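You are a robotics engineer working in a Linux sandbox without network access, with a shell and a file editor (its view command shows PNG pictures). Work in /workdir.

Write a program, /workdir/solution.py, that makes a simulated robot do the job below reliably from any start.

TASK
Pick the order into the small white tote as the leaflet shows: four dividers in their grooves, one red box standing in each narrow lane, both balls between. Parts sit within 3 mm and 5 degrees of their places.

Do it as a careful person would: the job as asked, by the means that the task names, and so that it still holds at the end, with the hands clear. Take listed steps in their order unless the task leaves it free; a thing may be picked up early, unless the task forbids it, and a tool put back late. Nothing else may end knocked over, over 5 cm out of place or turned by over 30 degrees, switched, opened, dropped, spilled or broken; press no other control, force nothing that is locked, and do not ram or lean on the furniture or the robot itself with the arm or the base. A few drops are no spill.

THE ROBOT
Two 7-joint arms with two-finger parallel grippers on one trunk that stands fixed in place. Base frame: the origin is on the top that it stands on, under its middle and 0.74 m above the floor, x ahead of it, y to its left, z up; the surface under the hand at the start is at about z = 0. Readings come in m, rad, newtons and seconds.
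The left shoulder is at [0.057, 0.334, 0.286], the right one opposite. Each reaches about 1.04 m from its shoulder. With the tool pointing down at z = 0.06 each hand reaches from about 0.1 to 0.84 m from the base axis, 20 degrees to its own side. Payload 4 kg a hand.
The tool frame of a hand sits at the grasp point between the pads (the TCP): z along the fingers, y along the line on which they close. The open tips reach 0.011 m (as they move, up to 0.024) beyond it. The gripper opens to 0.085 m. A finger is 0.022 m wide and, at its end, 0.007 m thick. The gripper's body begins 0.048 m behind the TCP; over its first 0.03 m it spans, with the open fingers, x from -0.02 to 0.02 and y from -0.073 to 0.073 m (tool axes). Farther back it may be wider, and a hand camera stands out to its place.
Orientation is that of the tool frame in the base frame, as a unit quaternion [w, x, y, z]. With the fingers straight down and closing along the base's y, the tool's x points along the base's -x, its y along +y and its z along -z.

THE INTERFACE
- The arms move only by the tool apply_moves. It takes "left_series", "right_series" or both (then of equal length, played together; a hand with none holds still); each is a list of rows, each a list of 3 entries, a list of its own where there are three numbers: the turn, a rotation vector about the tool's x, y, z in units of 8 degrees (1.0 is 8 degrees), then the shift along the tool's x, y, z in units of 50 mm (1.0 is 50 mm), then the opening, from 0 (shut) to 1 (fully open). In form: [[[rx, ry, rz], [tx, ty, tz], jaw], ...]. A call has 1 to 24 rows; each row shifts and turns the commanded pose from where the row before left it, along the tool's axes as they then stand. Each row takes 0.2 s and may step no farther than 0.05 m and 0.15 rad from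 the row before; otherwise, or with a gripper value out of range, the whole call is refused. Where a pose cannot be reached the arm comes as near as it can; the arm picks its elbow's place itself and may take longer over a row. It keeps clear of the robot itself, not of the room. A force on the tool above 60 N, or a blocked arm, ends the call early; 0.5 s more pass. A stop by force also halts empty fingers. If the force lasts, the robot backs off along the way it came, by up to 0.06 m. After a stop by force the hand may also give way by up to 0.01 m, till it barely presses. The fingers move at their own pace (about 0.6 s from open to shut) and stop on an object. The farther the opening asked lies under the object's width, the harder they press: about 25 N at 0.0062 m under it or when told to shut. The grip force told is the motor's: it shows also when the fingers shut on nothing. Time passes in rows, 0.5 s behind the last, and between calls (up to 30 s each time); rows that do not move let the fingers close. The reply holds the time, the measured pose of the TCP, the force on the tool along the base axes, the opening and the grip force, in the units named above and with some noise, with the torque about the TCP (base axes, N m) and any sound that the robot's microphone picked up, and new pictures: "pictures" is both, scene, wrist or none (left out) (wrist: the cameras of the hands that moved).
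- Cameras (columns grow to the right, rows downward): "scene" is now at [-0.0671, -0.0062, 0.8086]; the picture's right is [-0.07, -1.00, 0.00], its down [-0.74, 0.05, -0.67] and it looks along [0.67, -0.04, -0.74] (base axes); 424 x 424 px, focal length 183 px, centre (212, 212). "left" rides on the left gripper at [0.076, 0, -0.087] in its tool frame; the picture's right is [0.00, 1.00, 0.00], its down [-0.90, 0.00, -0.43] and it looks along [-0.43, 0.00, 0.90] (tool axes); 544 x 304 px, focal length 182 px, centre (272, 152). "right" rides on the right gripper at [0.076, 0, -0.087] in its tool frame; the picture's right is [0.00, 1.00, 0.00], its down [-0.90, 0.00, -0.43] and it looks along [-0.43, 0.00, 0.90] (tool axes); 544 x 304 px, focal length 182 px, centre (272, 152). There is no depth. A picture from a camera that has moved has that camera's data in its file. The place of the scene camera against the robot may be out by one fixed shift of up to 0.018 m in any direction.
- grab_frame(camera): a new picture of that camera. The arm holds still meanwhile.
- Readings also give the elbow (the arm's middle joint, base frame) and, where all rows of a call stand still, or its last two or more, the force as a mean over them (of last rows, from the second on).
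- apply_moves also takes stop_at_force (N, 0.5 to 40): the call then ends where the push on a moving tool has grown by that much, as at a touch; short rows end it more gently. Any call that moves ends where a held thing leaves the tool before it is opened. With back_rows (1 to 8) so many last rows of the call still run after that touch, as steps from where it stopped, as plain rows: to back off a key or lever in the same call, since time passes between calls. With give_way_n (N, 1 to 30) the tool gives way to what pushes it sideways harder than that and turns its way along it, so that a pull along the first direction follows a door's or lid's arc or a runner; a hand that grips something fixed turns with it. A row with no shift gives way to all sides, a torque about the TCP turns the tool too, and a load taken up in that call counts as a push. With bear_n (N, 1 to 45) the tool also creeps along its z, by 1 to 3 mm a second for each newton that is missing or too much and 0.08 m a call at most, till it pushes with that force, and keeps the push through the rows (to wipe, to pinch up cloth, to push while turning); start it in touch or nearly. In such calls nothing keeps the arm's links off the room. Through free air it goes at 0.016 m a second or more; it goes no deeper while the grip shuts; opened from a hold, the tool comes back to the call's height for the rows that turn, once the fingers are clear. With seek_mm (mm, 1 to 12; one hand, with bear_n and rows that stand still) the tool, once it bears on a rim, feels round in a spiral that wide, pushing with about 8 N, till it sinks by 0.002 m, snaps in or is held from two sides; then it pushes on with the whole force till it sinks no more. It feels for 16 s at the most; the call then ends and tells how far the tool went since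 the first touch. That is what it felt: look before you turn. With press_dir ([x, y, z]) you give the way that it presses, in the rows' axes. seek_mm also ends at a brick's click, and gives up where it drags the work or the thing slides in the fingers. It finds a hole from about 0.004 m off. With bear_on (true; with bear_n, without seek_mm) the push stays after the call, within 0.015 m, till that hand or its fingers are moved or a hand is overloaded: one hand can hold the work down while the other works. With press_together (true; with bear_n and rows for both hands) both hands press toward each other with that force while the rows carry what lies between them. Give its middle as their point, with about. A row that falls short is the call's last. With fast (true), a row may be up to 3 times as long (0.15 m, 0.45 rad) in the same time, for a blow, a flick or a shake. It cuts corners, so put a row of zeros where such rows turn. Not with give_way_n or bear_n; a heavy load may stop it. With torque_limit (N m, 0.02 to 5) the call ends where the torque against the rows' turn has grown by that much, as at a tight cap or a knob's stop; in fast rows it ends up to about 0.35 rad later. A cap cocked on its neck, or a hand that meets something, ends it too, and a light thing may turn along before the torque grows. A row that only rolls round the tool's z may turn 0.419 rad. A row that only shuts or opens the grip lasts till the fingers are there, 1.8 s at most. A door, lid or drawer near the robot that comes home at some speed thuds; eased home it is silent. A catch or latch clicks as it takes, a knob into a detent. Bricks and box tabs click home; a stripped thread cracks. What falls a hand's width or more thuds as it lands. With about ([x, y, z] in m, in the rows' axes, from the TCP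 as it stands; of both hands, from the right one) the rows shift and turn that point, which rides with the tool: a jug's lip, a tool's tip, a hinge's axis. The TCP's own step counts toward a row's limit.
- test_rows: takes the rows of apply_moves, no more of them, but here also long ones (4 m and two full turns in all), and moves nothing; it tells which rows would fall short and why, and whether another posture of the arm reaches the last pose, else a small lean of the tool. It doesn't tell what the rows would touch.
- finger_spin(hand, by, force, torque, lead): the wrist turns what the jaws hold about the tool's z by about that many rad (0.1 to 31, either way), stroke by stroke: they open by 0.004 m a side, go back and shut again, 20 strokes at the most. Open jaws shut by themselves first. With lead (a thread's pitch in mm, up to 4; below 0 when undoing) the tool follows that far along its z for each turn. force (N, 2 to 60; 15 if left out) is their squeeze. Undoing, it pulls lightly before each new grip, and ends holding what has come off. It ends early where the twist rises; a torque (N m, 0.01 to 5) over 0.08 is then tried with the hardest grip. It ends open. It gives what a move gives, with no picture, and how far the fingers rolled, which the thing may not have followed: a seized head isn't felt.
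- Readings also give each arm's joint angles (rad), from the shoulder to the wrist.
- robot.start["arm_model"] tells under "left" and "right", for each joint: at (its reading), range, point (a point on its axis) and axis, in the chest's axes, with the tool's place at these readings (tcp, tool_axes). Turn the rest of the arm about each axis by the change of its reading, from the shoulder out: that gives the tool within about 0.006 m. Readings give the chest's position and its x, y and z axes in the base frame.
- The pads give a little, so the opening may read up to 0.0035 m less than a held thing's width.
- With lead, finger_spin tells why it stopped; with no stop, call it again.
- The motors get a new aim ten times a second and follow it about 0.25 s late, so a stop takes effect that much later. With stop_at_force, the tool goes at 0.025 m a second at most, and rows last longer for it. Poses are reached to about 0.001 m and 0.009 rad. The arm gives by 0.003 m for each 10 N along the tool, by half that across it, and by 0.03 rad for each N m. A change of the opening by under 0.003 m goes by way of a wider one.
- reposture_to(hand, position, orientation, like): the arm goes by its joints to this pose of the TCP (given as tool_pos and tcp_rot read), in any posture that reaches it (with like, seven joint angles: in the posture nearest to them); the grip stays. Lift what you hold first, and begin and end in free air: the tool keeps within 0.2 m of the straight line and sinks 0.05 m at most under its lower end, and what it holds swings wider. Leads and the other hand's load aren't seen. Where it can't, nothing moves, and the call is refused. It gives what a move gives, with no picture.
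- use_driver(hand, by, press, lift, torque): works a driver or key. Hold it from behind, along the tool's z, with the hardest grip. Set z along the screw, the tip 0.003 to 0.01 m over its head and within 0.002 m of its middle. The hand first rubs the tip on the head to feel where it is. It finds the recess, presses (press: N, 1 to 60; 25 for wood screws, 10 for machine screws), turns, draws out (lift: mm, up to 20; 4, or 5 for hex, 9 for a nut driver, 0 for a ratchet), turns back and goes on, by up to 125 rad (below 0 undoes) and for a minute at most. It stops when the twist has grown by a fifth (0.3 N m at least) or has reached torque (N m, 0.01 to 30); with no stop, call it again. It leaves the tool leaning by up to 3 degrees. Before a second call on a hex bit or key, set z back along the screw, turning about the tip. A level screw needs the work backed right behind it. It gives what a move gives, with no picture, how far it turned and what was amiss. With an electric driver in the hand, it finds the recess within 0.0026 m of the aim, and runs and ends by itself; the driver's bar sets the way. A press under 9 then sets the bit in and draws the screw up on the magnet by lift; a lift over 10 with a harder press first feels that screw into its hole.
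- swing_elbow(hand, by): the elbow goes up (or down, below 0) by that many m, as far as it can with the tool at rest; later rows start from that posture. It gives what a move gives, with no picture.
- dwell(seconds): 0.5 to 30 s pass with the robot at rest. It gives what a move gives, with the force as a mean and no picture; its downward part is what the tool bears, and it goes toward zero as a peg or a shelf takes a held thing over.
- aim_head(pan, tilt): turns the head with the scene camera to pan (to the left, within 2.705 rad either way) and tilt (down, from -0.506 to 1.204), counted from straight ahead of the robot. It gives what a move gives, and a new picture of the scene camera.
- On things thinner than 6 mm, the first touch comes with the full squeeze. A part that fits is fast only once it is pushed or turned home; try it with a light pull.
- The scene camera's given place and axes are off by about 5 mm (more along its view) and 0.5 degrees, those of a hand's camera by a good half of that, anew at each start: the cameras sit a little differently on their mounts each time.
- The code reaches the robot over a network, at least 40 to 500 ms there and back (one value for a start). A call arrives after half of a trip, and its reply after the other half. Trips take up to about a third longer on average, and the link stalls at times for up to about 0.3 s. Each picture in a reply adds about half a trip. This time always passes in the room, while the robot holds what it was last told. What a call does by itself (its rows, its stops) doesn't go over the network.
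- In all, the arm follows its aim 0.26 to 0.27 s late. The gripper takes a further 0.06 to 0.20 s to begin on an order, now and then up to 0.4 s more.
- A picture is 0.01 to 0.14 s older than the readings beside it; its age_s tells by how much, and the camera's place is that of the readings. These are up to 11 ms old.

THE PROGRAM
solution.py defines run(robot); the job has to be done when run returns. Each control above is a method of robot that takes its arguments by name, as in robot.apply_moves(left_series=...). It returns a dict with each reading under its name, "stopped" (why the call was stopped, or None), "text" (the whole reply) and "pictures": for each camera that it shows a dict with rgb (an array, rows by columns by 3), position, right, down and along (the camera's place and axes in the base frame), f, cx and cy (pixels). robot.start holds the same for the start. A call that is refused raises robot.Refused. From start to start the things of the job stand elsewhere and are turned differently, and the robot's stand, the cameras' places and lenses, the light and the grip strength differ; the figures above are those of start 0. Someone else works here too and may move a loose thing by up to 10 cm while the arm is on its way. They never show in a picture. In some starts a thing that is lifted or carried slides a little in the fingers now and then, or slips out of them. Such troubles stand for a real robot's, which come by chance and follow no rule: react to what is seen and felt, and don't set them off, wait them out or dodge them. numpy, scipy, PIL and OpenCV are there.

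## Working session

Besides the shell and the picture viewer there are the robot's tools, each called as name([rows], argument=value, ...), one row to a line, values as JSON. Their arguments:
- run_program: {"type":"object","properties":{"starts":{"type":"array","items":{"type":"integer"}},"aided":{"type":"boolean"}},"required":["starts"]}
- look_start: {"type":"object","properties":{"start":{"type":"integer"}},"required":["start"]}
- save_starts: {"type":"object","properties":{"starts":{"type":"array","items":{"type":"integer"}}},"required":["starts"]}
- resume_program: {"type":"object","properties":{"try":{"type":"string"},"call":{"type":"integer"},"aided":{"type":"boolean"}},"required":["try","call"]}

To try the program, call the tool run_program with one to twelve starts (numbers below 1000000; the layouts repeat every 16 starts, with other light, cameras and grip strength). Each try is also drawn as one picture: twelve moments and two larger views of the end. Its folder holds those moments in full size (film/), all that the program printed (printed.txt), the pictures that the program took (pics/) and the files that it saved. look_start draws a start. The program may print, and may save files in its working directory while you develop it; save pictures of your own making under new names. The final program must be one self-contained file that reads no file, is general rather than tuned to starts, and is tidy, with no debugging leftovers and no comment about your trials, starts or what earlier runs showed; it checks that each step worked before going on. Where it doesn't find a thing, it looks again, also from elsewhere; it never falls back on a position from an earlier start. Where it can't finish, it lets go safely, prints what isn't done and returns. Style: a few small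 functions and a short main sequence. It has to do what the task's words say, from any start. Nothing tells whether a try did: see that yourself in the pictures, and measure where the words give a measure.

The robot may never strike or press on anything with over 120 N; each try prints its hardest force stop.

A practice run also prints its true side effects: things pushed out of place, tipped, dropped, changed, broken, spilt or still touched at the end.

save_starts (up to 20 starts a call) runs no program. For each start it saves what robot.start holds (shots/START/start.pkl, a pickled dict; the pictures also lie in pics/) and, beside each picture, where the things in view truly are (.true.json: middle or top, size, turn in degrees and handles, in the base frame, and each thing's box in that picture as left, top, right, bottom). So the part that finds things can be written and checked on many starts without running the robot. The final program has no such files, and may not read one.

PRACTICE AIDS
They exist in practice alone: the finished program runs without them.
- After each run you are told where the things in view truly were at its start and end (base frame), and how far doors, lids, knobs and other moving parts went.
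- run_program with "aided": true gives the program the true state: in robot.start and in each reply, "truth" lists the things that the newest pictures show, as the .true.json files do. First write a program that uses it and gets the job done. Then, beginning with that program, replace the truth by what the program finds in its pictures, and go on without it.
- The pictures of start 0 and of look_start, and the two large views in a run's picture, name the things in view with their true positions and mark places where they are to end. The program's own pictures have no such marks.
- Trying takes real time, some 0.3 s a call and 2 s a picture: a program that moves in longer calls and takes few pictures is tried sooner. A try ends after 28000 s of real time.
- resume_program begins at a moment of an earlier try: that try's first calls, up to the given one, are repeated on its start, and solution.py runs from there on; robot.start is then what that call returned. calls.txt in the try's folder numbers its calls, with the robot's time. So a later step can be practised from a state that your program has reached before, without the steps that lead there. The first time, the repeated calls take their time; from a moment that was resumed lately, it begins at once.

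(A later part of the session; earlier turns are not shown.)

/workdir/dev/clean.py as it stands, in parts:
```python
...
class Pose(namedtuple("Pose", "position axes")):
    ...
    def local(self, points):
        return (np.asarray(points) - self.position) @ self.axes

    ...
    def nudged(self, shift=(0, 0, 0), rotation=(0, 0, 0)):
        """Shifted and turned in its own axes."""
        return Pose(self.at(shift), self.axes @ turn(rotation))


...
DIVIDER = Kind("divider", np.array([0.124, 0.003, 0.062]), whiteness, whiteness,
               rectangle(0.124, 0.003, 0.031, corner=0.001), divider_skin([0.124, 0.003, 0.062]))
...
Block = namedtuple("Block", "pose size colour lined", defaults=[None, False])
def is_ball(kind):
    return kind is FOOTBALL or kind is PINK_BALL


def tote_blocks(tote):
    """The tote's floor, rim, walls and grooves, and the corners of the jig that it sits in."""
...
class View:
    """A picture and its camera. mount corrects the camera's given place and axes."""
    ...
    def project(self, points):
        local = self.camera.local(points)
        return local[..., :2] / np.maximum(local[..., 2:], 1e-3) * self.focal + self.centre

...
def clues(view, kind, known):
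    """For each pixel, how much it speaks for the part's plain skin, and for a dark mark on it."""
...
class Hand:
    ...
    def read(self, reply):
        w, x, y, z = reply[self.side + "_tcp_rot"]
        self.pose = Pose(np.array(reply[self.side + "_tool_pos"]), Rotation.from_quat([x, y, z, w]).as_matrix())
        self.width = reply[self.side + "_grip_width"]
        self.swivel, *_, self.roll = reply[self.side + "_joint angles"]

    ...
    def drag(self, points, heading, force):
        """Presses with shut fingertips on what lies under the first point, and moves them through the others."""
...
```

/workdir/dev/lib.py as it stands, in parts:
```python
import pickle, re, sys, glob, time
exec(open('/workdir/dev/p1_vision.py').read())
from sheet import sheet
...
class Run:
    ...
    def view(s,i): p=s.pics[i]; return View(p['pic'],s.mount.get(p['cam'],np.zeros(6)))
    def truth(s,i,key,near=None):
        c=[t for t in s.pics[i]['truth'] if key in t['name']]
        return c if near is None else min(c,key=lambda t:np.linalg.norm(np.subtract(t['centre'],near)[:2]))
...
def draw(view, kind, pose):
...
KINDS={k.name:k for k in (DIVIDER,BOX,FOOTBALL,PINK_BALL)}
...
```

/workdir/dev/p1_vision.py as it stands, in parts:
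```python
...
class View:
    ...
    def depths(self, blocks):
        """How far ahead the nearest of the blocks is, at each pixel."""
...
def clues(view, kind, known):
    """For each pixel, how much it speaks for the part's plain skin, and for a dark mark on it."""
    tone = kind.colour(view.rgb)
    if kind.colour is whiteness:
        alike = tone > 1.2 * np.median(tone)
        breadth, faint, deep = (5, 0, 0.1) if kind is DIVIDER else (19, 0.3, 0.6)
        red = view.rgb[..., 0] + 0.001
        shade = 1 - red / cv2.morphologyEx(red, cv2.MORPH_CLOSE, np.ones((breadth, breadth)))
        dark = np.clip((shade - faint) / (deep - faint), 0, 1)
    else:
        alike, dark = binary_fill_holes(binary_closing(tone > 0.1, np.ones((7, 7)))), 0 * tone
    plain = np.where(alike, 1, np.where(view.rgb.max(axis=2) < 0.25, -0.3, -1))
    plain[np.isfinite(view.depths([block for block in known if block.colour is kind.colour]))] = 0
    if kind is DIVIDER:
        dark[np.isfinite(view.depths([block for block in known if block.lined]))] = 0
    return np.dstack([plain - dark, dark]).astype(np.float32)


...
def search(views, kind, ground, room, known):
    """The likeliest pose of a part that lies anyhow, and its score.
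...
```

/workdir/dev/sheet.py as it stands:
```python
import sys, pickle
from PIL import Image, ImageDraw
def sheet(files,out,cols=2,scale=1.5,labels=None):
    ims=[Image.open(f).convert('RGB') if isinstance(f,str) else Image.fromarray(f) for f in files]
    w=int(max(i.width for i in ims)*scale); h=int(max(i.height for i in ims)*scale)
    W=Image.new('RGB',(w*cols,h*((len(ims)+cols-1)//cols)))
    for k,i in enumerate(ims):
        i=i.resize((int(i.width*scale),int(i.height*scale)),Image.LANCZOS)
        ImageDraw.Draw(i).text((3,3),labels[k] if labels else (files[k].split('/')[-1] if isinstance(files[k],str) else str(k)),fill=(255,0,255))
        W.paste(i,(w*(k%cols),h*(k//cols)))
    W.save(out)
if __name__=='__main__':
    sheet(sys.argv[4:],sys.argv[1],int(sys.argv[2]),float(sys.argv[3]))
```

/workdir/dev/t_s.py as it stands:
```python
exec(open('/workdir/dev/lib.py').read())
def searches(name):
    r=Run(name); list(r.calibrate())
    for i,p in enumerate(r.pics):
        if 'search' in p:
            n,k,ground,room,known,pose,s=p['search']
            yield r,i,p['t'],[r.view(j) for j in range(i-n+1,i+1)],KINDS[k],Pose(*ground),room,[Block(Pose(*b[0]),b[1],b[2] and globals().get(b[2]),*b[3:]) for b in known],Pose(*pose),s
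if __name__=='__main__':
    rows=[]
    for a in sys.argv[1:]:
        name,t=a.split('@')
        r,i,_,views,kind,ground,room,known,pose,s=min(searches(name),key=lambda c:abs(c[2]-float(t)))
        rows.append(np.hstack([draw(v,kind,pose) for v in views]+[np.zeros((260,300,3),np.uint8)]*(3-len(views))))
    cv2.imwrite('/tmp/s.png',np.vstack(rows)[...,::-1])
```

run_program(starts=[17,19,22,24,25,26,27,28], aided=true)

```text
start 17: the program ran to its end; ended at 940 s after 464 calls; force stops 0; side effects: none; picture: runs/018_start17/film.png
truly, at the start (base frame, m): short divider middle [0.44, 0.309, 0.036], turned 90.0 degrees; short divider middle [0.44, 0.351, 0.036], turned 90.0 degrees; short divider middle [0.44, 0.399, 0.036], turned 90.0 degrees; short divider middle [0.44, 0.441, 0.036], turned 90.0 degrees; small red box middle [0.475, -0.272, 0.05], turned -180.0 degrees; small red box middle [0.475, -0.217, 0.05], turned -180.0 degrees; small red box middle [0.475, -0.162, 0.05], turned -180.0 degrees; small red box middle [0.475, -0.107, 0.05], turned -180.0 degrees; toy football middle [0.595, 0.32, 0.029], turned 100.0 degrees; toy ball middle [0.595, 0.41, 0.029], turned 100.0 degrees; small order tote middle [0.475, 0.1, 0.038], turned 90.0 degrees; leaflet middle [0.197, -0.021, 0.133], turned 100.0 degrees
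truly, at the end (base frame, m): short divider middle [0.474, 0.169, 0.036], turned 90.0 degrees; short divider middle [0.473, 0.028, 0.036], turned 90.0 degrees; short divider middle [0.475, 0.133, 0.036], turned 90.0 degrees; short divider middle [0.462, 0.252, 0.004], turned -90.0 degrees; small red box middle [0.475, -0.272, 0.05], turned -180.0 degrees; small red box middle [0.475, -0.217, 0.05], turned -180.0 degrees; small red box middle [0.475, -0.162, 0.05], turned -180.0 degrees; small red box middle [0.475, -0.107, 0.05], turned -180.0 degrees; toy football middle [0.595, 0.32, 0.029], turned 100.0 degrees; toy ball middle [0.595, 0.41, 0.029], turned 100.0 degrees
 932.9 EV D D D DROP171 SLIP(put) off[-23, 156, -15] fallen drag off[-23, 156, -15] fallen drag off[-22, 156, -18] fallen drag off[-22, 156, -17] fallen drag fallen drag fallen drag fallen drag fallen drag fallen drag FAILED(me to sit at its place) elbow 0.49
 937.1 END d2 d2 d1 d[-14, 83, -32] r[3, -283, 0] r[3, -228, 0] r[2, -173, 0] r[2, -118, 0] f[89, 222, -1] p[146, 312, -1]

start 19: the program ran to its end; ended at 1232 s after 558 calls; force stops 0; side effects: none; picture: runs/018_start19/film.png
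truly, at the start (base frame, m): short divider middle [0.39, 0.259, 0.036], turned 90.0 degrees; short divider middle [0.39, 0.301, 0.036], turned 90.0 degrees; short divider middle [0.39, 0.349, 0.036], turned 90.0 degrees; short divider middle [0.39, 0.391, 0.036], turned 90.0 degrees; small red box middle [0.425, -0.322, 0.05], turned -180.0 degrees; small red box middle [0.425, -0.267, 0.05], turned -180.0 degrees; small red box middle [0.425, -0.212, 0.05], turned -180.0 degrees; small red box middle [0.425, -0.157, 0.05], turned -180.0 degrees; toy football middle [0.545, 0.27, 0.029], turned 100.0 degrees; toy ball middle [0.545, 0.36, 0.029], turned 100.0 degrees; leaflet middle [0.195, -0.017, 0.133], turned 81.0 degrees; small order tote middle [0.425, 0.05, 0.038], turned 90.0 degrees
truly, at the end (base frame, m): short divider middle [0.424, 0.12, 0.036], turned 90.0 degrees; short divider middle [0.424, 0.015, 0.036], turned 90.0 degrees; short divider middle [0.423, -0.02, 0.036], turned 90.0 degrees; short divider middle [0.424, 0.084, 0.036], turned 90.0 degrees; small red box middle [0.425, -0.322, 0.05], turned -180.0 degrees; small red box middle [0.425, -0.267, 0.05], turned -180.0 degrees; small red box middle [0.425, -0.212, 0.05], turned -180.0 degrees; small red box middle [0.425, -0.157, 0.05], turned -180.0 degrees; toy football middle [0.545, 0.27, 0.029], turned 100.0 degrees; toy ball middle [0.545, 0.36, 0.029], turned 100.0 degrees
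1222.8 EV D DROP153 SLIP(put) D D fallen drag fallen drag fallen drag fallen drag fallen drag fallen drag fallen miss fallen drag fallen over D elbow 0.50
1227.8 END d1 d1 d2 d0 r[0, -284, 0] r[0, -229, 0] r[0, -174, 0] r[0, -119, 0] f[93, 221, -1] p[151, 311, -1]

start 22: the program ran to its end; ended at 1200 s after 600 calls; force stops 0; side effects: none; picture: runs/018_start22/film.png
truly, at the start (base frame, m): short divider middle [0.53, 0.402, 0.036], turned 45.0 degrees; short divider middle [0.559, 0.432, 0.036], turned 45.0 degrees; short divider middle [0.594, 0.466, 0.036], turned 45.0 degrees; short divider middle [0.623, 0.495, 0.036], turned 45.0 degrees; small red box middle [0.143, -0.034, 0.05], turned 135.0 degrees; small red box middle [0.182, 0.005, 0.05], turned 135.0 degrees; small red box middle [0.221, 0.044, 0.05], turned 135.0 degrees; small red box middle [0.26, 0.083, 0.05], turned 135.0 degrees; toy football middle [0.647, 0.3, 0.029], turned 55.0 degrees; toy ball middle [0.711, 0.364, 0.029], turned 55.0 degrees; small order tote middle [0.407, 0.23, 0.038], turned 45.0 degrees; leaflet middle [0.246, 0.54, 0.133], turned 42.0 degrees
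truly, at the end (base frame, m): short divider middle [0.456, 0.278, 0.036], turned 45.0 degrees; short divider middle [0.355, 0.179, 0.036], turned 45.0 degrees; short divider middle [0.515, 0.347, 0.005], turned -135.0 degrees; short divider middle [0.43, 0.253, 0.036], turned 45.0 degrees; small red box middle [0.143, -0.034, 0.05], turned 135.0 degrees; small red box middle [0.182, 0.005, 0.05], turned 135.0 degrees; small red box middle [0.221, 0.044, 0.05], turned 135.0 degrees; small red box middle [0.26, 0.083, 0.05], turned 135.0 degrees; toy football middle [0.647, 0.3, 0.029], turned 55.0 degrees; toy ball middle [0.711, 0.364, 0.029], turned 55.0 degrees; leaflet middle [0.246, 0.54, 0.133], turned 42.0 degrees; small order tote middle [0.405, 0.228, 0.038], turned 45.0 degrees
1194.8 EV D D DROP205 SLIP(put) D fallen drag fallen drag fallen drag fallen drag fallen drag fallen drag fallen drag fallen drag fallen drag fallen miss FAILED(me to sit at its place) elbow 0.48
1198.0 END d2 d1 d[-7, 92, -31] d0 r[0, -283, 0] r[0, -228, 0] r[0, -173, 0] r[0, -118, 0] f[91, 222, -1] p[149, 313, -1]

start 24: the program ran to its end; ended at 431 s after 235 calls; force stops 0; side effects: none; picture: runs/018_start24/film.png
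truly, at the start (base frame, m): short divider middle [0.44, 0.209, 0.036], turned 90.0 degrees; short divider middle [0.44, 0.251, 0.036], turned 90.0 degrees; short divider middle [0.44, 0.299, 0.036], turned 90.0 degrees; short divider middle [0.44, 0.341, 0.036], turned 90.0 degrees; small red box middle [0.475, -0.373, 0.05], turned 180.0 degrees; small red box middle [0.475, -0.318, 0.05], turned 180.0 degrees; small red box middle [0.475, -0.263, 0.05], turned 180.0 degrees; small red box middle [0.475, -0.208, 0.05], turned 180.0 degrees; toy football middle [0.595, 0.22, 0.029], turned 100.0 degrees; toy ball middle [0.595, 0.31, 0.029], turned 100.0 degrees; small order tote middle [0.475, 0.0, 0.038], turned 90.0 degrees; leaflet middle [0.208, 0.033, 0.133], turned 97.0 degrees
truly, at the end (base frame, m): short divider middle [0.475, 0.068, 0.036], turned 90.0 degrees; short divider middle [0.475, -0.072, 0.036], turned 90.0 degrees; short divider middle [0.475, -0.037, 0.036], turned -90.0 degrees; short divider middle [0.475, 0.033, 0.036], turned 90.0 degrees; small red box middle [0.475, -0.373, 0.05], turned 180.0 degrees; small red box middle [0.475, -0.318, 0.05], turned 180.0 degrees; small red box middle [0.475, -0.263, 0.05], turned 180.0 degrees; small red box middle [0.475, -0.208, 0.05], turned 180.0 degrees; toy football middle [0.595, 0.22, 0.029], turned 100.0 degrees; toy ball middle [0.595, 0.31, 0.029], turned 100.0 degrees
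 421.5 EV D D DROP182 SLIP(put) D fallen over D elbow 0.51
 426.5 END d0 d0 d0 d0 r[-1, -283, 0] r[-1, -228, 0] r[-1, -173, 0] r[-1, -118, 0] f[92, 222, -1] p[150, 312, -1]

start 25: the program ran to its end; ended at 467 s after 253 calls; force stops 0; side effects: none; picture: runs/018_start25/film.png
truly, at the start (base frame, m): short divider middle [0.44, 0.309, 0.036], turned 90.0 degrees; short divider middle [0.44, 0.351, 0.036], turned 90.0 degrees; short divider middle [0.44, 0.399, 0.036], turned 90.0 degrees; short divider middle [0.44, 0.441, 0.036], turned 90.0 degrees; small red box middle [0.475, -0.273, 0.05], turned 180.0 degrees; small red box middle [0.475, -0.218, 0.05], turned 180.0 degrees; small red box middle [0.475, -0.163, 0.05], turned 180.0 degrees; small red box middle [0.475, -0.108, 0.05], turned 180.0 degrees; toy football middle [0.595, 0.32, 0.029], turned 100.0 degrees; toy ball middle [0.595, 0.41, 0.029], turned 100.0 degrees; leaflet middle [0.215, -0.021, 0.133], turned 108.0 degrees; small order tote middle [0.475, 0.1, 0.038], turned 90.0 degrees
truly, at the end (base frame, m): short divider middle [0.475, 0.169, 0.036], turned 90.0 degrees; short divider middle [0.474, 0.029, 0.036], turned 90.0 degrees; short divider middle [0.475, 0.064, 0.036], turned 90.0 degrees; short divider middle [0.475, 0.134, 0.036], turned 90.0 degrees; small red box middle [0.475, -0.273, 0.05], turned 180.0 degrees; small red box middle [0.475, -0.218, 0.05], turned 180.0 degrees; small red box middle [0.475, -0.163, 0.05], turned 180.0 degrees; small red box middle [0.475, -0.108, 0.05], turned 180.0 degrees; toy football middle [0.595, 0.32, 0.029], turned 100.0 degrees; toy ball middle [0.595, 0.41, 0.029], turned 100.0 degrees
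 459.6 EV D D DROP213 SLIP(put) D fallen drag fallen over D elbow 0.51
 463.9 END d0 d1 d0 d0 r[2, -284, 0] r[2, -229, 0] r[2, -174, 0] r[1, -119, 0] f[90, 222, -1] p[147, 312, -1]

start 26: the program ran to its end; ended at 1103 s after 526 calls; force stops 0; side effects: none; picture: runs/018_start26/film.png
truly, at the start (base frame, m): short divider middle [0.44, 0.309, 0.036], turned 90.0 degrees; short divider middle [0.44, 0.351, 0.036], turned 90.0 degrees; short divider middle [0.44, 0.399, 0.036], turned 90.0 degrees; short divider middle [0.44, 0.441, 0.036], turned 90.0 degrees; small red box middle [0.475, -0.272, 0.05], turned -180.0 degrees; small red box middle [0.475, -0.217, 0.05], turned -180.0 degrees; small red box middle [0.475, -0.162, 0.05], turned -180.0 degrees; small red box middle [0.475, -0.107, 0.05], turned -180.0 degrees; toy football middle [0.595, 0.32, 0.029], turned 100.0 degrees; toy ball middle [0.595, 0.41, 0.029], turned 100.0 degrees; small order tote middle [0.475, 0.1, 0.038], turned 90.0 degrees; leaflet middle [0.197, -0.012, 0.133], turned 102.0 degrees
truly, at the end (base frame, m): short divider middle [0.458, 0.248, 0.004], turned 82.0 degrees; short divider middle [0.474, 0.171, 0.036], turned 90.0 degrees; short divider middle [0.474, 0.031, 0.036], turned 90.0 degrees; short divider middle [0.474, 0.136, 0.036], turned 90.0 degrees; small red box middle [0.475, -0.272, 0.05], turned -180.0 degrees; small red box middle [0.475, -0.217, 0.05], turned -180.0 degrees; small red box middle [0.475, -0.162, 0.05], turned -180.0 degrees; small red box middle [0.475, -0.107, 0.05], turned -180.0 degrees; toy football middle [0.595, 0.32, 0.029], turned 100.0 degrees; toy ball middle [0.595, 0.41, 0.029], turned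 100.0 degrees
1095.3 EV tool SLIP(put) tool D D D fallen drag fallen drag fallen drag fallen drag fallen drag fallen drag fallen drag fallen drag fallen drag fallen drag FAILED(me to sit at its place) elbow 0.48
1099.7 END d[-15, 77, -32] d1 d1 d0 r[-3, -285, 0] r[-2, -230, 0] r[-1, -175, 0] r[-1, -121, 0] f[94, 218, -1] p[153, 308, -1]

start 27: the program ran to its end; ended at 1663 s after 809 calls; force stops 0; side effects: none; picture: runs/018_start27/film.png
truly, at the start (base frame, m): short divider middle [0.44, 0.209, 0.036], turned 90.0 degrees; short divider middle [0.44, 0.251, 0.036], turned 90.0 degrees; short divider middle [0.44, 0.299, 0.036], turned 90.0 degrees; short divider middle [0.44, 0.341, 0.036], turned 90.0 degrees; small red box middle [0.475, -0.372, 0.05], turned -180.0 degrees; small red box middle [0.475, -0.317, 0.05], turned -180.0 degrees; small red box middle [0.475, -0.262, 0.05], turned -180.0 degrees; small red box middle [0.475, -0.207, 0.05], turned -180.0 degrees; toy football middle [0.595, 0.22, 0.029], turned 100.0 degrees; toy ball middle [0.595, 0.31, 0.029], turned 100.0 degrees; leaflet middle [0.212, 0.048, 0.133], turned 85.0 degrees; small order tote middle [0.475, 0.0, 0.038], turned 90.0 degrees
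truly, at the end (base frame, m): short divider middle [0.584, 0.153, 0.002], turned 91.0 degrees; short divider middle [0.475, 0.036, 0.036], turned 90.0 degrees; short divider middle [0.476, 0.071, 0.036], turned 90.0 degrees; short divider middle [0.476, -0.069, 0.036], turned 90.0 degrees; small red box middle [0.475, -0.372, 0.05], turned -180.0 degrees; small red box middle [0.475, -0.317, 0.05], turned -180.0 degrees; small red box middle [0.475, -0.262, 0.05], turned -180.0 degrees; small red box middle [0.475, -0.207, 0.05], turned -180.0 degrees; toy football middle [0.595, 0.22, 0.029], turned 100.0 degrees; toy ball middle [0.595, 0.31, 0.029], turned 100.0 degrees
1654.2 EV DROP208 SLIP(put) tool SLIP(put) off[-26, 63, -22] fallen drag D D fallen drag fallen drag fallen tool fallen over D fallen miss fallen miss fallen miss fallen miss fallen miss fallen miss fallen miss fallen miss fallen miss fallen miss FAILED(me to sit at its place) elbow 0.49
1659.1 END d[108, 82, -34] d1 d0 d0 r[-1, -286, 0] r[-1, -231, 0] r[-1, -176, 0] r[-1, -121, 0] f[90, 219, -1] p[148, 309, -1]

start 28: the program ran to its end; ended at 524 s after 299 calls; force stops 0; side effects: none; picture: runs/018_start28/film.png
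truly, at the start (base frame, m): short divider middle [0.44, 0.209, 0.036], turned 90.0 degrees; short divider middle [0.44, 0.251, 0.036], turned 90.0 degrees; short divider middle [0.44, 0.299, 0.036], turned 90.0 degrees; short divider middle [0.44, 0.341, 0.036], turned 90.0 degrees; small red box middle [0.475, -0.373, 0.05], turned 180.0 degrees; small red box middle [0.475, -0.318, 0.05], turned 180.0 degrees; small red box middle [0.475, -0.263, 0.05], turned 180.0 degrees; small red box middle [0.475, -0.208, 0.05], turned 180.0 degrees; toy football middle [0.595, 0.22, 0.029], turned 100.0 degrees; toy ball middle [0.595, 0.31, 0.029], turned 100.0 degrees; small order tote middle [0.475, 0.0, 0.038], turned 90.0 degrees; leaflet middle [0.202, -0.014, 0.133], turned 79.0 degrees
truly, at the end (base frame, m): short divider middle [0.477, 0.071, 0.036], turned 90.0 degrees; short divider middle [0.478, -0.069, 0.036], turned 90.0 degrees; short divider middle [0.478, 0.036, 0.036], turned 90.0 degrees; short divider middle [0.478, -0.034, 0.036], turned 90.0 degrees; small red box middle [0.475, -0.373, 0.05], turned 180.0 degrees; small red box middle [0.475, -0.318, 0.05], turned 180.0 degrees; small red box middle [0.475, -0.263, 0.05], turned 180.0 degrees; small red box middle [0.475, -0.208, 0.05], turned 180.0 degrees; toy football middle [0.595, 0.22, 0.029], turned 100.0 degrees; toy ball middle [0.595, 0.31, 0.029], turned 100.0 degrees
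 516.0 EV D D D DROP337 SLIP(put) fallen drag fallen over D elbow 0.56
 520.3 END d0 d1 d1 d1 r[-3, -286, 0] r[-3, -231, 0] r[-3, -176, 0] r[-3, -121, 0] f[90, 219, -1] p[148, 309, -1]
```

```bash
cd /workdir/dev; for r in 018_start17 018_start26 018_start22 018_start19; do echo == $r; grep -m1 -B5 -A13 "> drag_clear" ../runs/$r/log.txt | grep -vE "pic|choose|fetch|grasp" | cut -c1-135; done
```

```text
== 018_start17
 202.8 search divider 0.71 at [-22.9 120.8  21. ] up [0.14, 0.95, -0.28] err [ -3.6 -27.6  12. ] yaw 11.2 tilt 80 room (0.035, 0.035, 0
 202.8 > sits #138 divider
 202.8 > drag_clear #138 left
 220.7    #139 l [-104.8   30.1  240.1] err [ 0.   0.  -0.1] w 0.0 j7 -0.70 F [0.  0.2 0.9]  
 223.9    #140 l [-22.9 120.8 150. ] err [ 1.5 -0.5 -0.2] w 0.0 j7 0.88 F [-0.4  1.1  0.3]  
 226.9    TEXT touch
 226.9    #141 l [-22.9 120.8  56.8] err [-0.5  1.  42. ] w 0.0 j7 0.80 F [-0.4  0.2  0.6] 5 
 228.1    #142 l [-23.3 121.8 150. ] err [-0.2 -1.4 -0.3] w 0.0 j7 0.87 F [0.6 0.5 0.4]  
 231.2    #143 l [-19. -35. 180.] err [ 0.6 -0.9 -0.1] w 0.0 j7 -0.74 F [ 0.1 -0.1 -0.5]  
 232.3 fit tote [475.6  98.4   0. ] -0.47 seen 0.88 moved [ 0.3 -0.1  0. ] err [ 0.6 -0.6  0. ] yaw -0.5 tilt 0
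 232.3 fit divider [472.3  65.9  36. ] -0.49 seen 0.24 moved [-2.7  2.4  0. ] err [-0.7 37.9 -0. ] yaw -0.5 tilt 0
 234.3    #146 l [-18.8 -35.5 179.8] err [ 0.   0.  -0.1] w 85.5 j7 -0.73 F [0.  0.7 0.9]  
 235.1    #147 l [-18.8 -35.5 193. ] err [-0.4  0.5 -0.6] w 85.5 j7 -0.73 F [-0.3  0.6  0.9]  
 237.1    #148 l [ -62.5 -100.   243. ] err [0.1 1.4 0.1] w 85.5 j7 -0.88 F [ 0.9  0.1 -0.3]  
== 018_start26
 265.6 search divider 1.12 at [-41.1 154.1  14.1] up [0.0, 0.92, -0.39] err [1.  9.4 5.1] yaw 0.5 tilt 104 room (0.035, 0.035, 0.03) 16
 265.6 > drag_clear #169 left
 283.5    #170 l [-105.8  117.7  161.8] err [0. 0. 0.] w 0.1 j7 -0.18 F [ 0.   0.1 -0.1]  
 286.7    #171 l [  0.9 154.  150. ] err [0.7 1.1 1.9] w 0.1 j7 1.44 F [-0.6  0.7 -0.1]  
 291.5    #172 l [  0.9 154.   50.1] err [-0.9  0.1  0.3] w 0.1 j7 1.47 F [0.7 0.  0. ] 5 
 293.4    TEXT touch
 293.4    #173 l [  0.9 154.   28.1] err [2.3 0.6 3.3] w 0.1 j7 1.47 F [-0.2  0.8  0.7] 4 
 295.2    #174 l [ 30.  157.   31.4] err [-0.5 -0.7 -1.4] w 0.1 j7 1.48 F [-0.3  0.3  3.6]  bear
 297.1    #175 l [ 56. 149.  30.] err [-0.3  1.  -2.7] w 0.1 j7 1.46 F [-1.5  0.3  2.1]  bear
 303.9    #177 l [190.  149.   27.3] err [ 0.3  0.5 -3.4] w 0.1 j7 1.47 F [-3.3 -0.1  5.1]  bear
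 305.9    #178 l [190.3 149.5 150. ] err [ 0.6  1.  -1.5] w 0.1 j7 1.46 F [ 0.3  0.5 -0.6]  
 307.4    #179 l [191.  150.5 148.5] err [ 0.2 -0.4  0.1] w 85.1 j7 1.46 F [1.2 0.4 0.5]  
 308.7    #180 l [191.1 150.1 229. ] err [-1.3 -0.2 -1.2] w 85.1 j7 1.45 F [-0.3 -0.4 -0.1]  
 311.9    #181 l [  3.5 200.  279. ] err [ 2.  -2.  -0.5] w 85.1 j7 0.05 F [-0.4 -0.1 -0.3]  
== 018_start22
 245.8 search divider 0.53 at [-17.2 155.3  16.7] up [0.02, -1.0, 0.04] err [11.1  9.4  6.7] yaw 2.2 tilt 73 room (0.035, 0.035, 0.03) 
 245.8 > drag_clear #172 left
 263.2    #173 l [-56.3 121.7 190. ] err [ 0.   0.  -0.1] w 0.0 j7 0.76 F [ 0.   0.6 -0.4]  
 266.4    #174 l [ 24.7 156.4 150. ] err [-2.8  0.2  3.1] w 0.0 j7 -0.71 F [0.7 0.1 0.3]  
 270.9    #175 l [ 24.7 156.4  55.7] err [2.9 0.6 1.9] w 0.0 j7 -0.68 F [-0.1  0.  -0.8] 5 
 271.7    #176 l [ 24.7 156.4  55.7] err [-0.7  0.7 -0.2] w 0.0 j7 -0.68 F [ 0.5  0.  -0.1] 5 
 273.3    #177 l [ 24.7 156.4  33.7] err [-0.9 -1.3 -0.3] w 0.0 j7 -0.67 F [0.3 0.  0.2] 4 
 275.1    #178 l [ 25.  154.8 150. ] err [0.1 1.5 0.3] w 0.0 j7 -0.70 F [ 0.6 -0.6  0.9]  
 276.6    #179 l [ 24.  156.  150.3] err [ 0.1  0.4 -0.5] w 85.3 j7 -0.70 F [ 0.  -0.3  1.1]  
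 277.6    #180 l [ 23.8 156.3 229. ] err [-0.4 -1.2  1. ] w 85.3 j7 -0.72 F [0.1 0.1 0.1]  
 280.8    #181 l [  3.5 200.  279. ] err [-0.5 -1.6 -2. ] w 85.3 j7 0.80 F [0.6 0.9 0.9]  
 283.5    #184 l [  3.5 340.  279. ] err [-1.   2.1 -0.7] w 85.3 j7 0.98 F [ 0.4 -0.4 -0.2]  
 284.6 spot divider 3.0s [(0.74, 454, 278, 135), (0.65, 429, 253, 135), (0.55, 628, 442, 135), (0.55, 612, 500, 135), (0.53, 499, 209, 
== 018_start19
 337.1 search divider 0.70 at [-19.1 158.3  21.5] up [-0.05, -0.99, -0.12] err [ 3.1  7.4 17.5] yaw 30.7 tilt 91 room (0.035, 0.035, 0.
 337.1 > drag_clear #180 left
 354.9    #181 l [-61.6 123.8 183.9] err [0.1 0.1 1.1] w 0.1 j7 -0.52 F [-0.3 -0.3  0. ]  
 358.2    #182 l [ 22.1 155.4 150. ] err [1.4 0.1 1.7] w 0.1 j7 1.01 F [ 0.8 -0.1  0.7]  
 362.5    #183 l [ 22.1 155.4  64.7] err [-1.5  1.3 -0.6] w 0.1 j7 0.92 F [ 1.2 -0.1  0.3] 5 
 363.4    #184 l [ 22.1 155.4  64.7] err [ 0.6 -1.3  0.6] w 0.1 j7 0.92 F [0.6 0.2 0.1] 5 
 364.4    #185 l [ 22.1 155.4  64.7] err [-0.5  0.3  0.5] w 0.1 j7 0.92 F [ 0.1 -0.2  0.5] 5 
 366.2    #186 l [ 22.1 155.4  42.7] err [ 0.2 -0.9 -0.3] w 0.1 j7 0.89 F [-0.4  0.4  0.4] 4 
 368.2    #187 l [ 22.3 154.5 150. ] err [ 0.   1.3 -0.4] w 0.1 j7 1.00 F [ 0.3 -0.4 -0.3]  
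 370.0    #188 l [ 22.3 155.8 149.6] err [-0.1  0.1 -0.4] w 85.2 j7 1.00 F [ 0.  -0.7 -0.6]  
 371.2    #189 l [ 22.2 155.9 229. ] err [-0.2 -1.5 -0.4] w 85.2 j7 1.07 F [-1.  -0.4  0.4]  
 374.6    #190 l [  3.5 200.  279. ] err [-0.3  0.4  0.8] w 85.2 j7 -0.25 F [-0.5 -0.6 -0.4]  
 377.7    #193 l [  3.5 340.  279. ] err [-1.1  0.1 -0.8] w 85.2 j7 0.16 F [-0.2 -0.1  0. ]  
```

```bash
cd /workdir/dev; cat > tmp.py <<'E'
exec(open('/workdir/dev/t_s.py').read().split("if __name__")[0])
rows=[]
for name,k in (("018_start17",0),("018_start26",0),("018_start22",0),("018_start27",-1)):
    S=[c for c in searches(name) if c[6][0]==0.035 and c[9]>0.6]
    r,i,_,views,kind,ground,room,known,pose,s=S[k]
    rows.append(np.hstack([draw(v,kind,pose) for v in views]))
cv2.imwrite('/tmp/s.png',np.vstack(rows)[...,::-1])
E
python tmp.py
```

```text
(no output)
```

View /tmp/s.png

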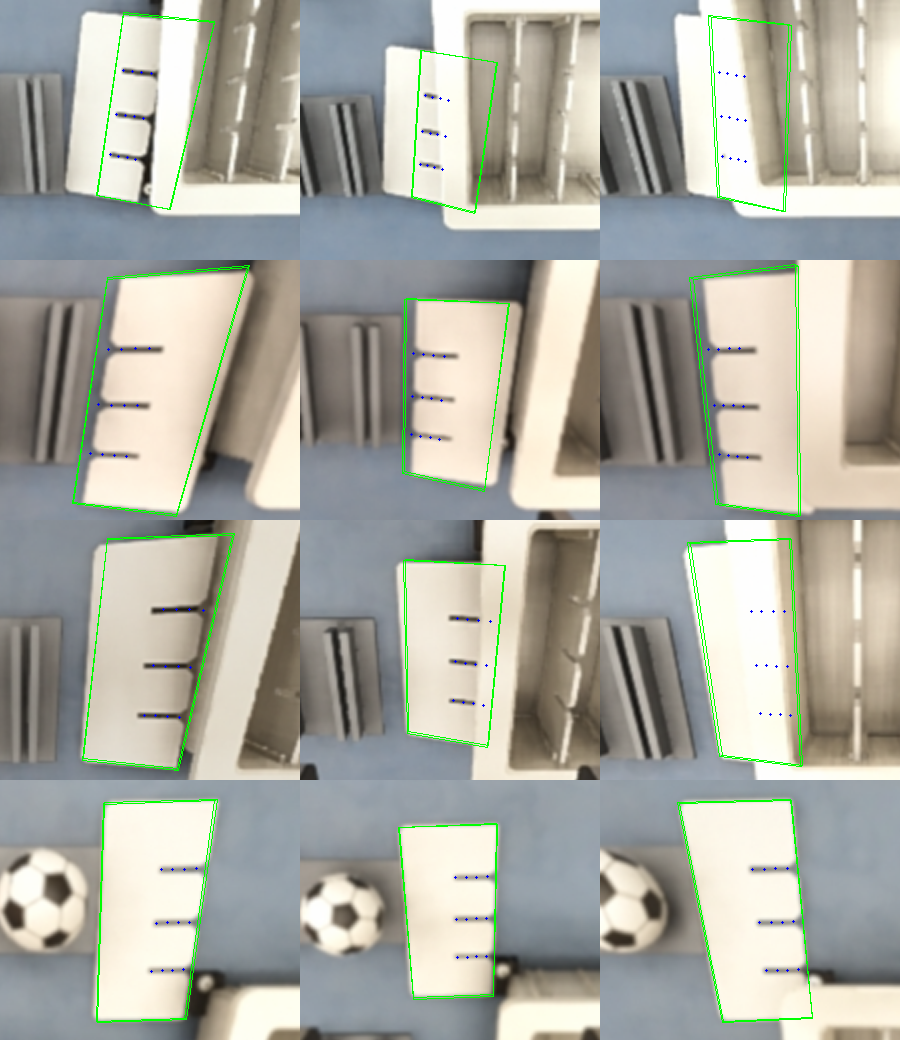

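```bash
cd /workdir/dev
cat > mkcases.py <<'E'
exec(open('/workdir/dev/t_s.py').read().split("if __name__")[0])
out=[]
for name in sys.argv[2:]:
    S=list(searches(name)); seen=[]
    for k,(r,i,t,views,kind,ground,room,known,pose,s) in enumerate(S):
        if room[0]!=0.035 or is_ball(kind): continue
        tote=Pose(known[0].pose.position*[1,1,0],known[0].pose.axes)
        parts=[b._replace(lined=b.size[1]<0.004) for b in known if abs(b.size[0]-0.124)<1e-6 or abs(b.size[0]-0.115)<1e-6]
        c=[t for t in r.truth(i,kind.name) if (t['tilt']>8 if kind is DIVIDER else abs(t['tilt']-90)>5) and np.linalg.norm((t['centre']-pose.position)[:2])<0.06]
        if not c or any(np.linalg.norm(np.subtract(c[0]['centre'],q))<0.006 for q in seen): continue
        seen.append(c[0]['centre']); pv=lambda vs:[dict(v.__dict__,given=tuple(v.given),camera=tuple(v.camera)) for v in vs]
        out.append((name,t,kind.name,pv(S[k-1][3]),tuple(S[k-1][5]),S[k-1][6],pv(views),tuple(tote),[(tuple(b.pose),b.size) for b in parts],c[0],tuple(pose),s))
pickle.dump(out,open(sys.argv[1],'wb')); print(len(out))
E
python mkcases.py /tmp/div.pkl $(cd ../runs; ls -d 017_* 018_*)
cat > t_div.py <<'E'
exec(open('/workdir/dev/lib.py').read())
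def load(f):
    for name,t,kn,far,g,room,near,tote,parts,tr,pose,s in pickle.load(open(f,'rb')):
        def mk(d):
            v=View.__new__(View); v.__dict__=d; v.camera=Pose(*v.camera); return v
        tote=Pose(*tote); known=tote_blocks(tote)+[Block(Pose(*p),sz,whiteness if sz[1]<.004 else redness,sz[1]<.004) for p,sz in parts]+[Block(tote.nudged(-0.26*X),np.array([.3,.5,0]),whiteness,True)]
        yield name[4:],t,KINDS[kn],[mk(d) for d in far],Pose(*g),room,[mk(d) for d in near],tote,known,tr,Pose(*pose),s
if __name__=='__main__':
    for k,(name,t,kind,far,g,room,near,tote,known,tr,pose,s) in enumerate(load('/tmp/div.pkl')):
        print(k,name,t,'true',(tote.local(tr['centre'])*1000).round(),tr['tilt'],'err',(tote.local(pose.position)-tote.local(tr['centre'])).round(3)*1000,'%.2f'%s)
E
python t_div.py
```

```text
28
0 start16 86.5 true [-12.  -3.   7.] 90 err [ 1. -1.  7.] 0.53
1 start18 377.8 true [-31. 251.  24.] 90 err [-1. -1.  1.] 1.88
2 start20 157.9 true [4. 6. 7.] 90 err [  3. -11. 106.] 0.58
3 start21 360.5 true [-27. 158.   4.] 95 err [-1. -1.  2.] 1.47
4 start21 622.2 true [135. 155.   2.] 90 err [-1. -1.  1.] 1.57
5 start24 855.2 true [-39. 156.   4.] 85 err [ 0. -0.  1.] 1.38
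6 start24 946.3 true [127. 155.   2.] 90 err [0. 0. 1.] 1.55
7 start24 1167.2 true [165.   0.   2.] 90 err [-0. -1.  2.] 1.63
8 start24 1293.4 true [177.  87.   2.] 90 err [-0. -1.  2.] 1.67
9 start17 202.8 true [-19. 148.   9.] 80 err [ -3. -28.  12.] 0.71
10 start17 594.4 true [ -7. 155.   5.] 93 err [ 49. -12.  88.] 0.38
11 start17 896.9 true [-15. 154.   4.] 94 err [37. -8. 20.] 0.47
12 start19 337.1 true [-22. 151.   4.] 91 err [ 3.  7. 17.] 0.70
13 start19 567.0 true [-12. 154.   2.] 90 err [32. -7.  4.] 0.43
14 start19 1124.5 true [142. 153.   2.] 90 err [ 1. -1.  1.] 1.60
15 start22 245.8 true [-18. 141.  10.] 73 err [ 1. 15.  7.] 0.53
16 start22 455.2 true [ -6. 159.   5.] 94 err [ 29. -12.   1.] 0.48
17 start22 538.3 true [-13. 158.   5.] 94 err [ 46. -33.  33.] 0.37
18 start24 330.6 true [-23. 208.  24.] 90 err [-0. -1. -1.] 1.88
19 start25 249.5 true [-23. 154.   2.] 90 err [ 0. -0.  1.] 1.37
20 start25 340.0 true [140. 153.   2.] 90 err [-0. -1.  1.] 1.58
21 start26 265.6 true [-42. 145.   9.] 104 err [1. 9. 5.] 1.12
22 start26 356.3 true [ -6. 149.   4.] 86 err [30. -3.  3.] 0.57
23 start26 448.4 true [-13. 146.   4.] 85 err [30. -3.  3.] 0.55
24 start27 182.9 true [-26. 154.   2.] 90 err [ -0. -20.  12.] 0.87
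25 start27 575.0 true [106. 154.   2.] 90 err [37. -1.  5.] 1.59
26 start28 353.1 true [-34. 243.  23.] 122 err [ 1. -1.  2.] 1.38
27 start28 429.1 true [ -9. 251.  24.] 90 err [0. 0. 1.] 1.90
```

```bash
cd /workdir/dev; cat > tmp.py <<'E'
exec(open('/workdir/dev/t_div.py').read().split("if __name__")[0])
C=list(load('/tmp/div.pkl')); rows=[]
for k in map(int,sys.argv[1:]):
    name,t,kind,far,g,room,near,tote,known,tr,pose,s=C[k]; row=[]
    for v in (far[0],far[2],near[0]):
        c=clues(v,kind,known); m=v.project(np.array(tr['centre'])).astype(int); x0=np.clip(m[0]-100,0,344); y0=np.clip(m[1]-90,0,124)
        im=np.dstack([np.clip(c[...,1],0,1),np.clip(c[...,0],0,1),np.clip(-c[...,0],0,1)*.5])
        row+=[v.rgb[y0:y0+180,x0:x0+200],im[y0:y0+180,x0:x0+200]]
    rows.append(np.hstack(row))
cv2.imwrite('/tmp/s.png',(np.vstack(rows)*255).astype(np.uint8)[...,::-1])
E
python tmp.py 9 10 13 15 22
```

```text
(no output)
```

View /tmp/s.png

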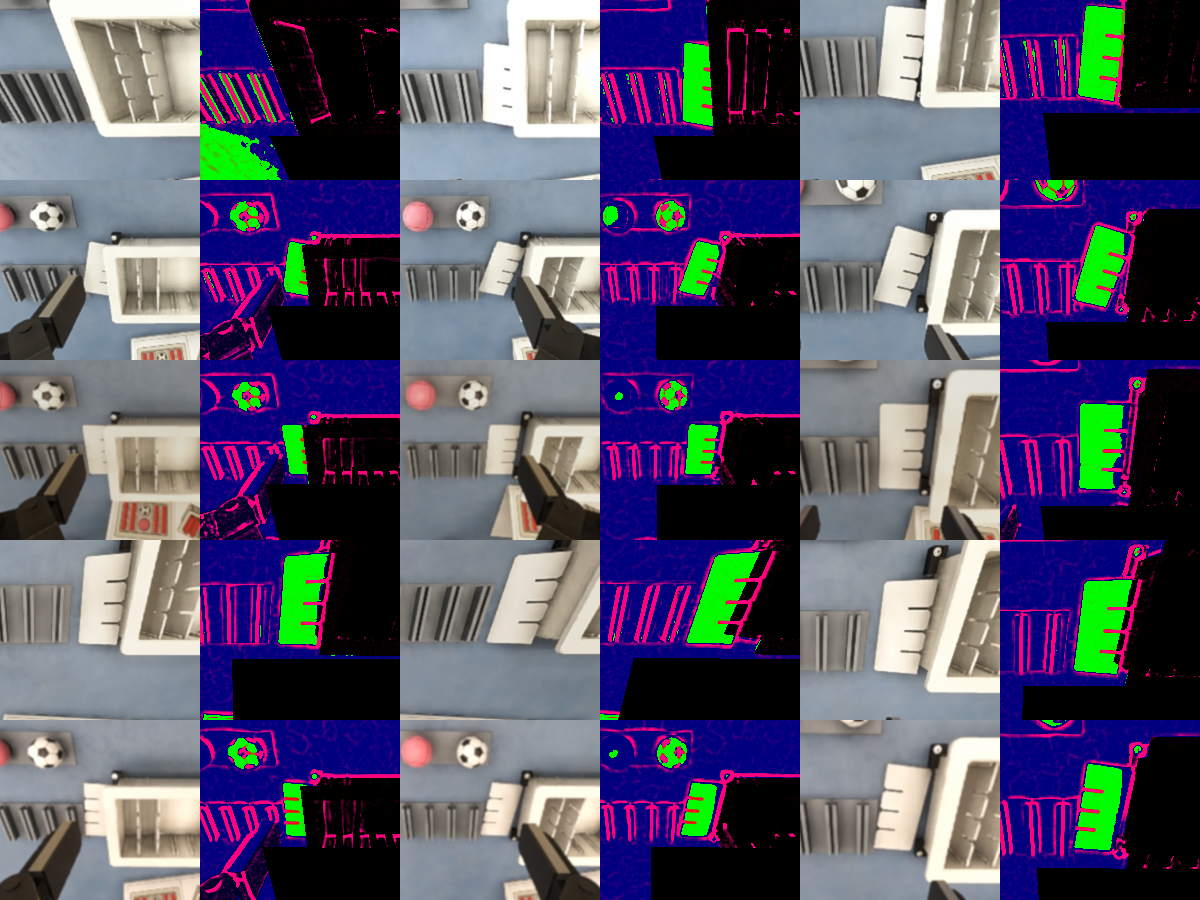

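```bash
cd /workdir/dev; python - <<'E'
s=open('p1_vision.py').read()
old=s[s.index("        alike = tone > 1.2 * np.median(tone)"):s.index("    else:\n        alike, dark")]
new='''        breadth, faint, deep = (5, 0, 0.1) if kind is DIVIDER else (19, 0.3, 0.6)
        red, white = view.rgb[..., 0] + 0.001, 1.2 * np.median(tone)
        filled = cv2.morphologyEx(np.dstack([red, tone]), cv2.MORPH_CLOSE, np.ones((breadth, breadth)))
        alike, dark = tone > white, np.clip((1 - red / filled[..., 0] - faint) / (deep - faint), 0, 1)
        if kind is DIVIDER:
            dark *= (filled[..., 1] > white) & np.isinf(view.depths([block for block in known if block.lined]))
'''
s=s.replace(old,new).replace('''    if kind is DIVIDER:
        dark[np.isfinite(view.depths([block for block in known if block.lined]))] = 0
''','')
open('p1_vision.py','w').write(s)
E
cat > t_div2.py <<'E'
exec(open('/workdir/dev/t_div.py').read().split("if __name__")[0])
from multiprocessing import Pool
C=list(load(sys.argv[1])); R=float(sys.argv[2])
def one(k):
    name,t,kind,far,g,room,near,tote,known,tr,pose,s=C[k]
    c=np.array(tr['centre']); mid=np.r_[c[:2]+np.clip((pose.position-c)[:2],-.03,.03),0]
    p,sc=search(near,kind,Pose(mid,tote.axes),(R,R,room[2]),known)
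    e=(tote.local(p.position)-tote.local(c))*1000; tilt=np.degrees(np.arccos(p.axes[2,2]))
    return '%d:%s%.2f'%(k,'' if abs(e).max()<3.5 else str(e.round().astype(int).tolist()),sc)
ks=[int(a) for a in sys.argv[3:]] or range(len(C))
with Pool(2) as P: print(*P.map(one,ks),sep='  ')
E
time OMP_NUM_THREADS=1 python t_div2.py /tmp/div.pkl 0.06
```

```text
0:[28, -10, 6]0.58  1:1.88  2:[30, 1, 6]0.78  3:1.44  4:1.57  5:1.40  6:1.56  7:1.63  8:1.67  9:1.01  10:1.15  11:1.17  12:1.22  13:0.75  14:1.61  15:1.38  16:1.02  17:1.29  18:1.88  19:1.51  20:1.58  21:1.50  22:1.25  23:[0, 0, 4]1.24  24:[-4, 20, 14]1.61  25:[37, -1, 5]1.59  26:0.92  27:1.89
real	2m54.015s
user	4m58.671s
sys	0m6.827s
```

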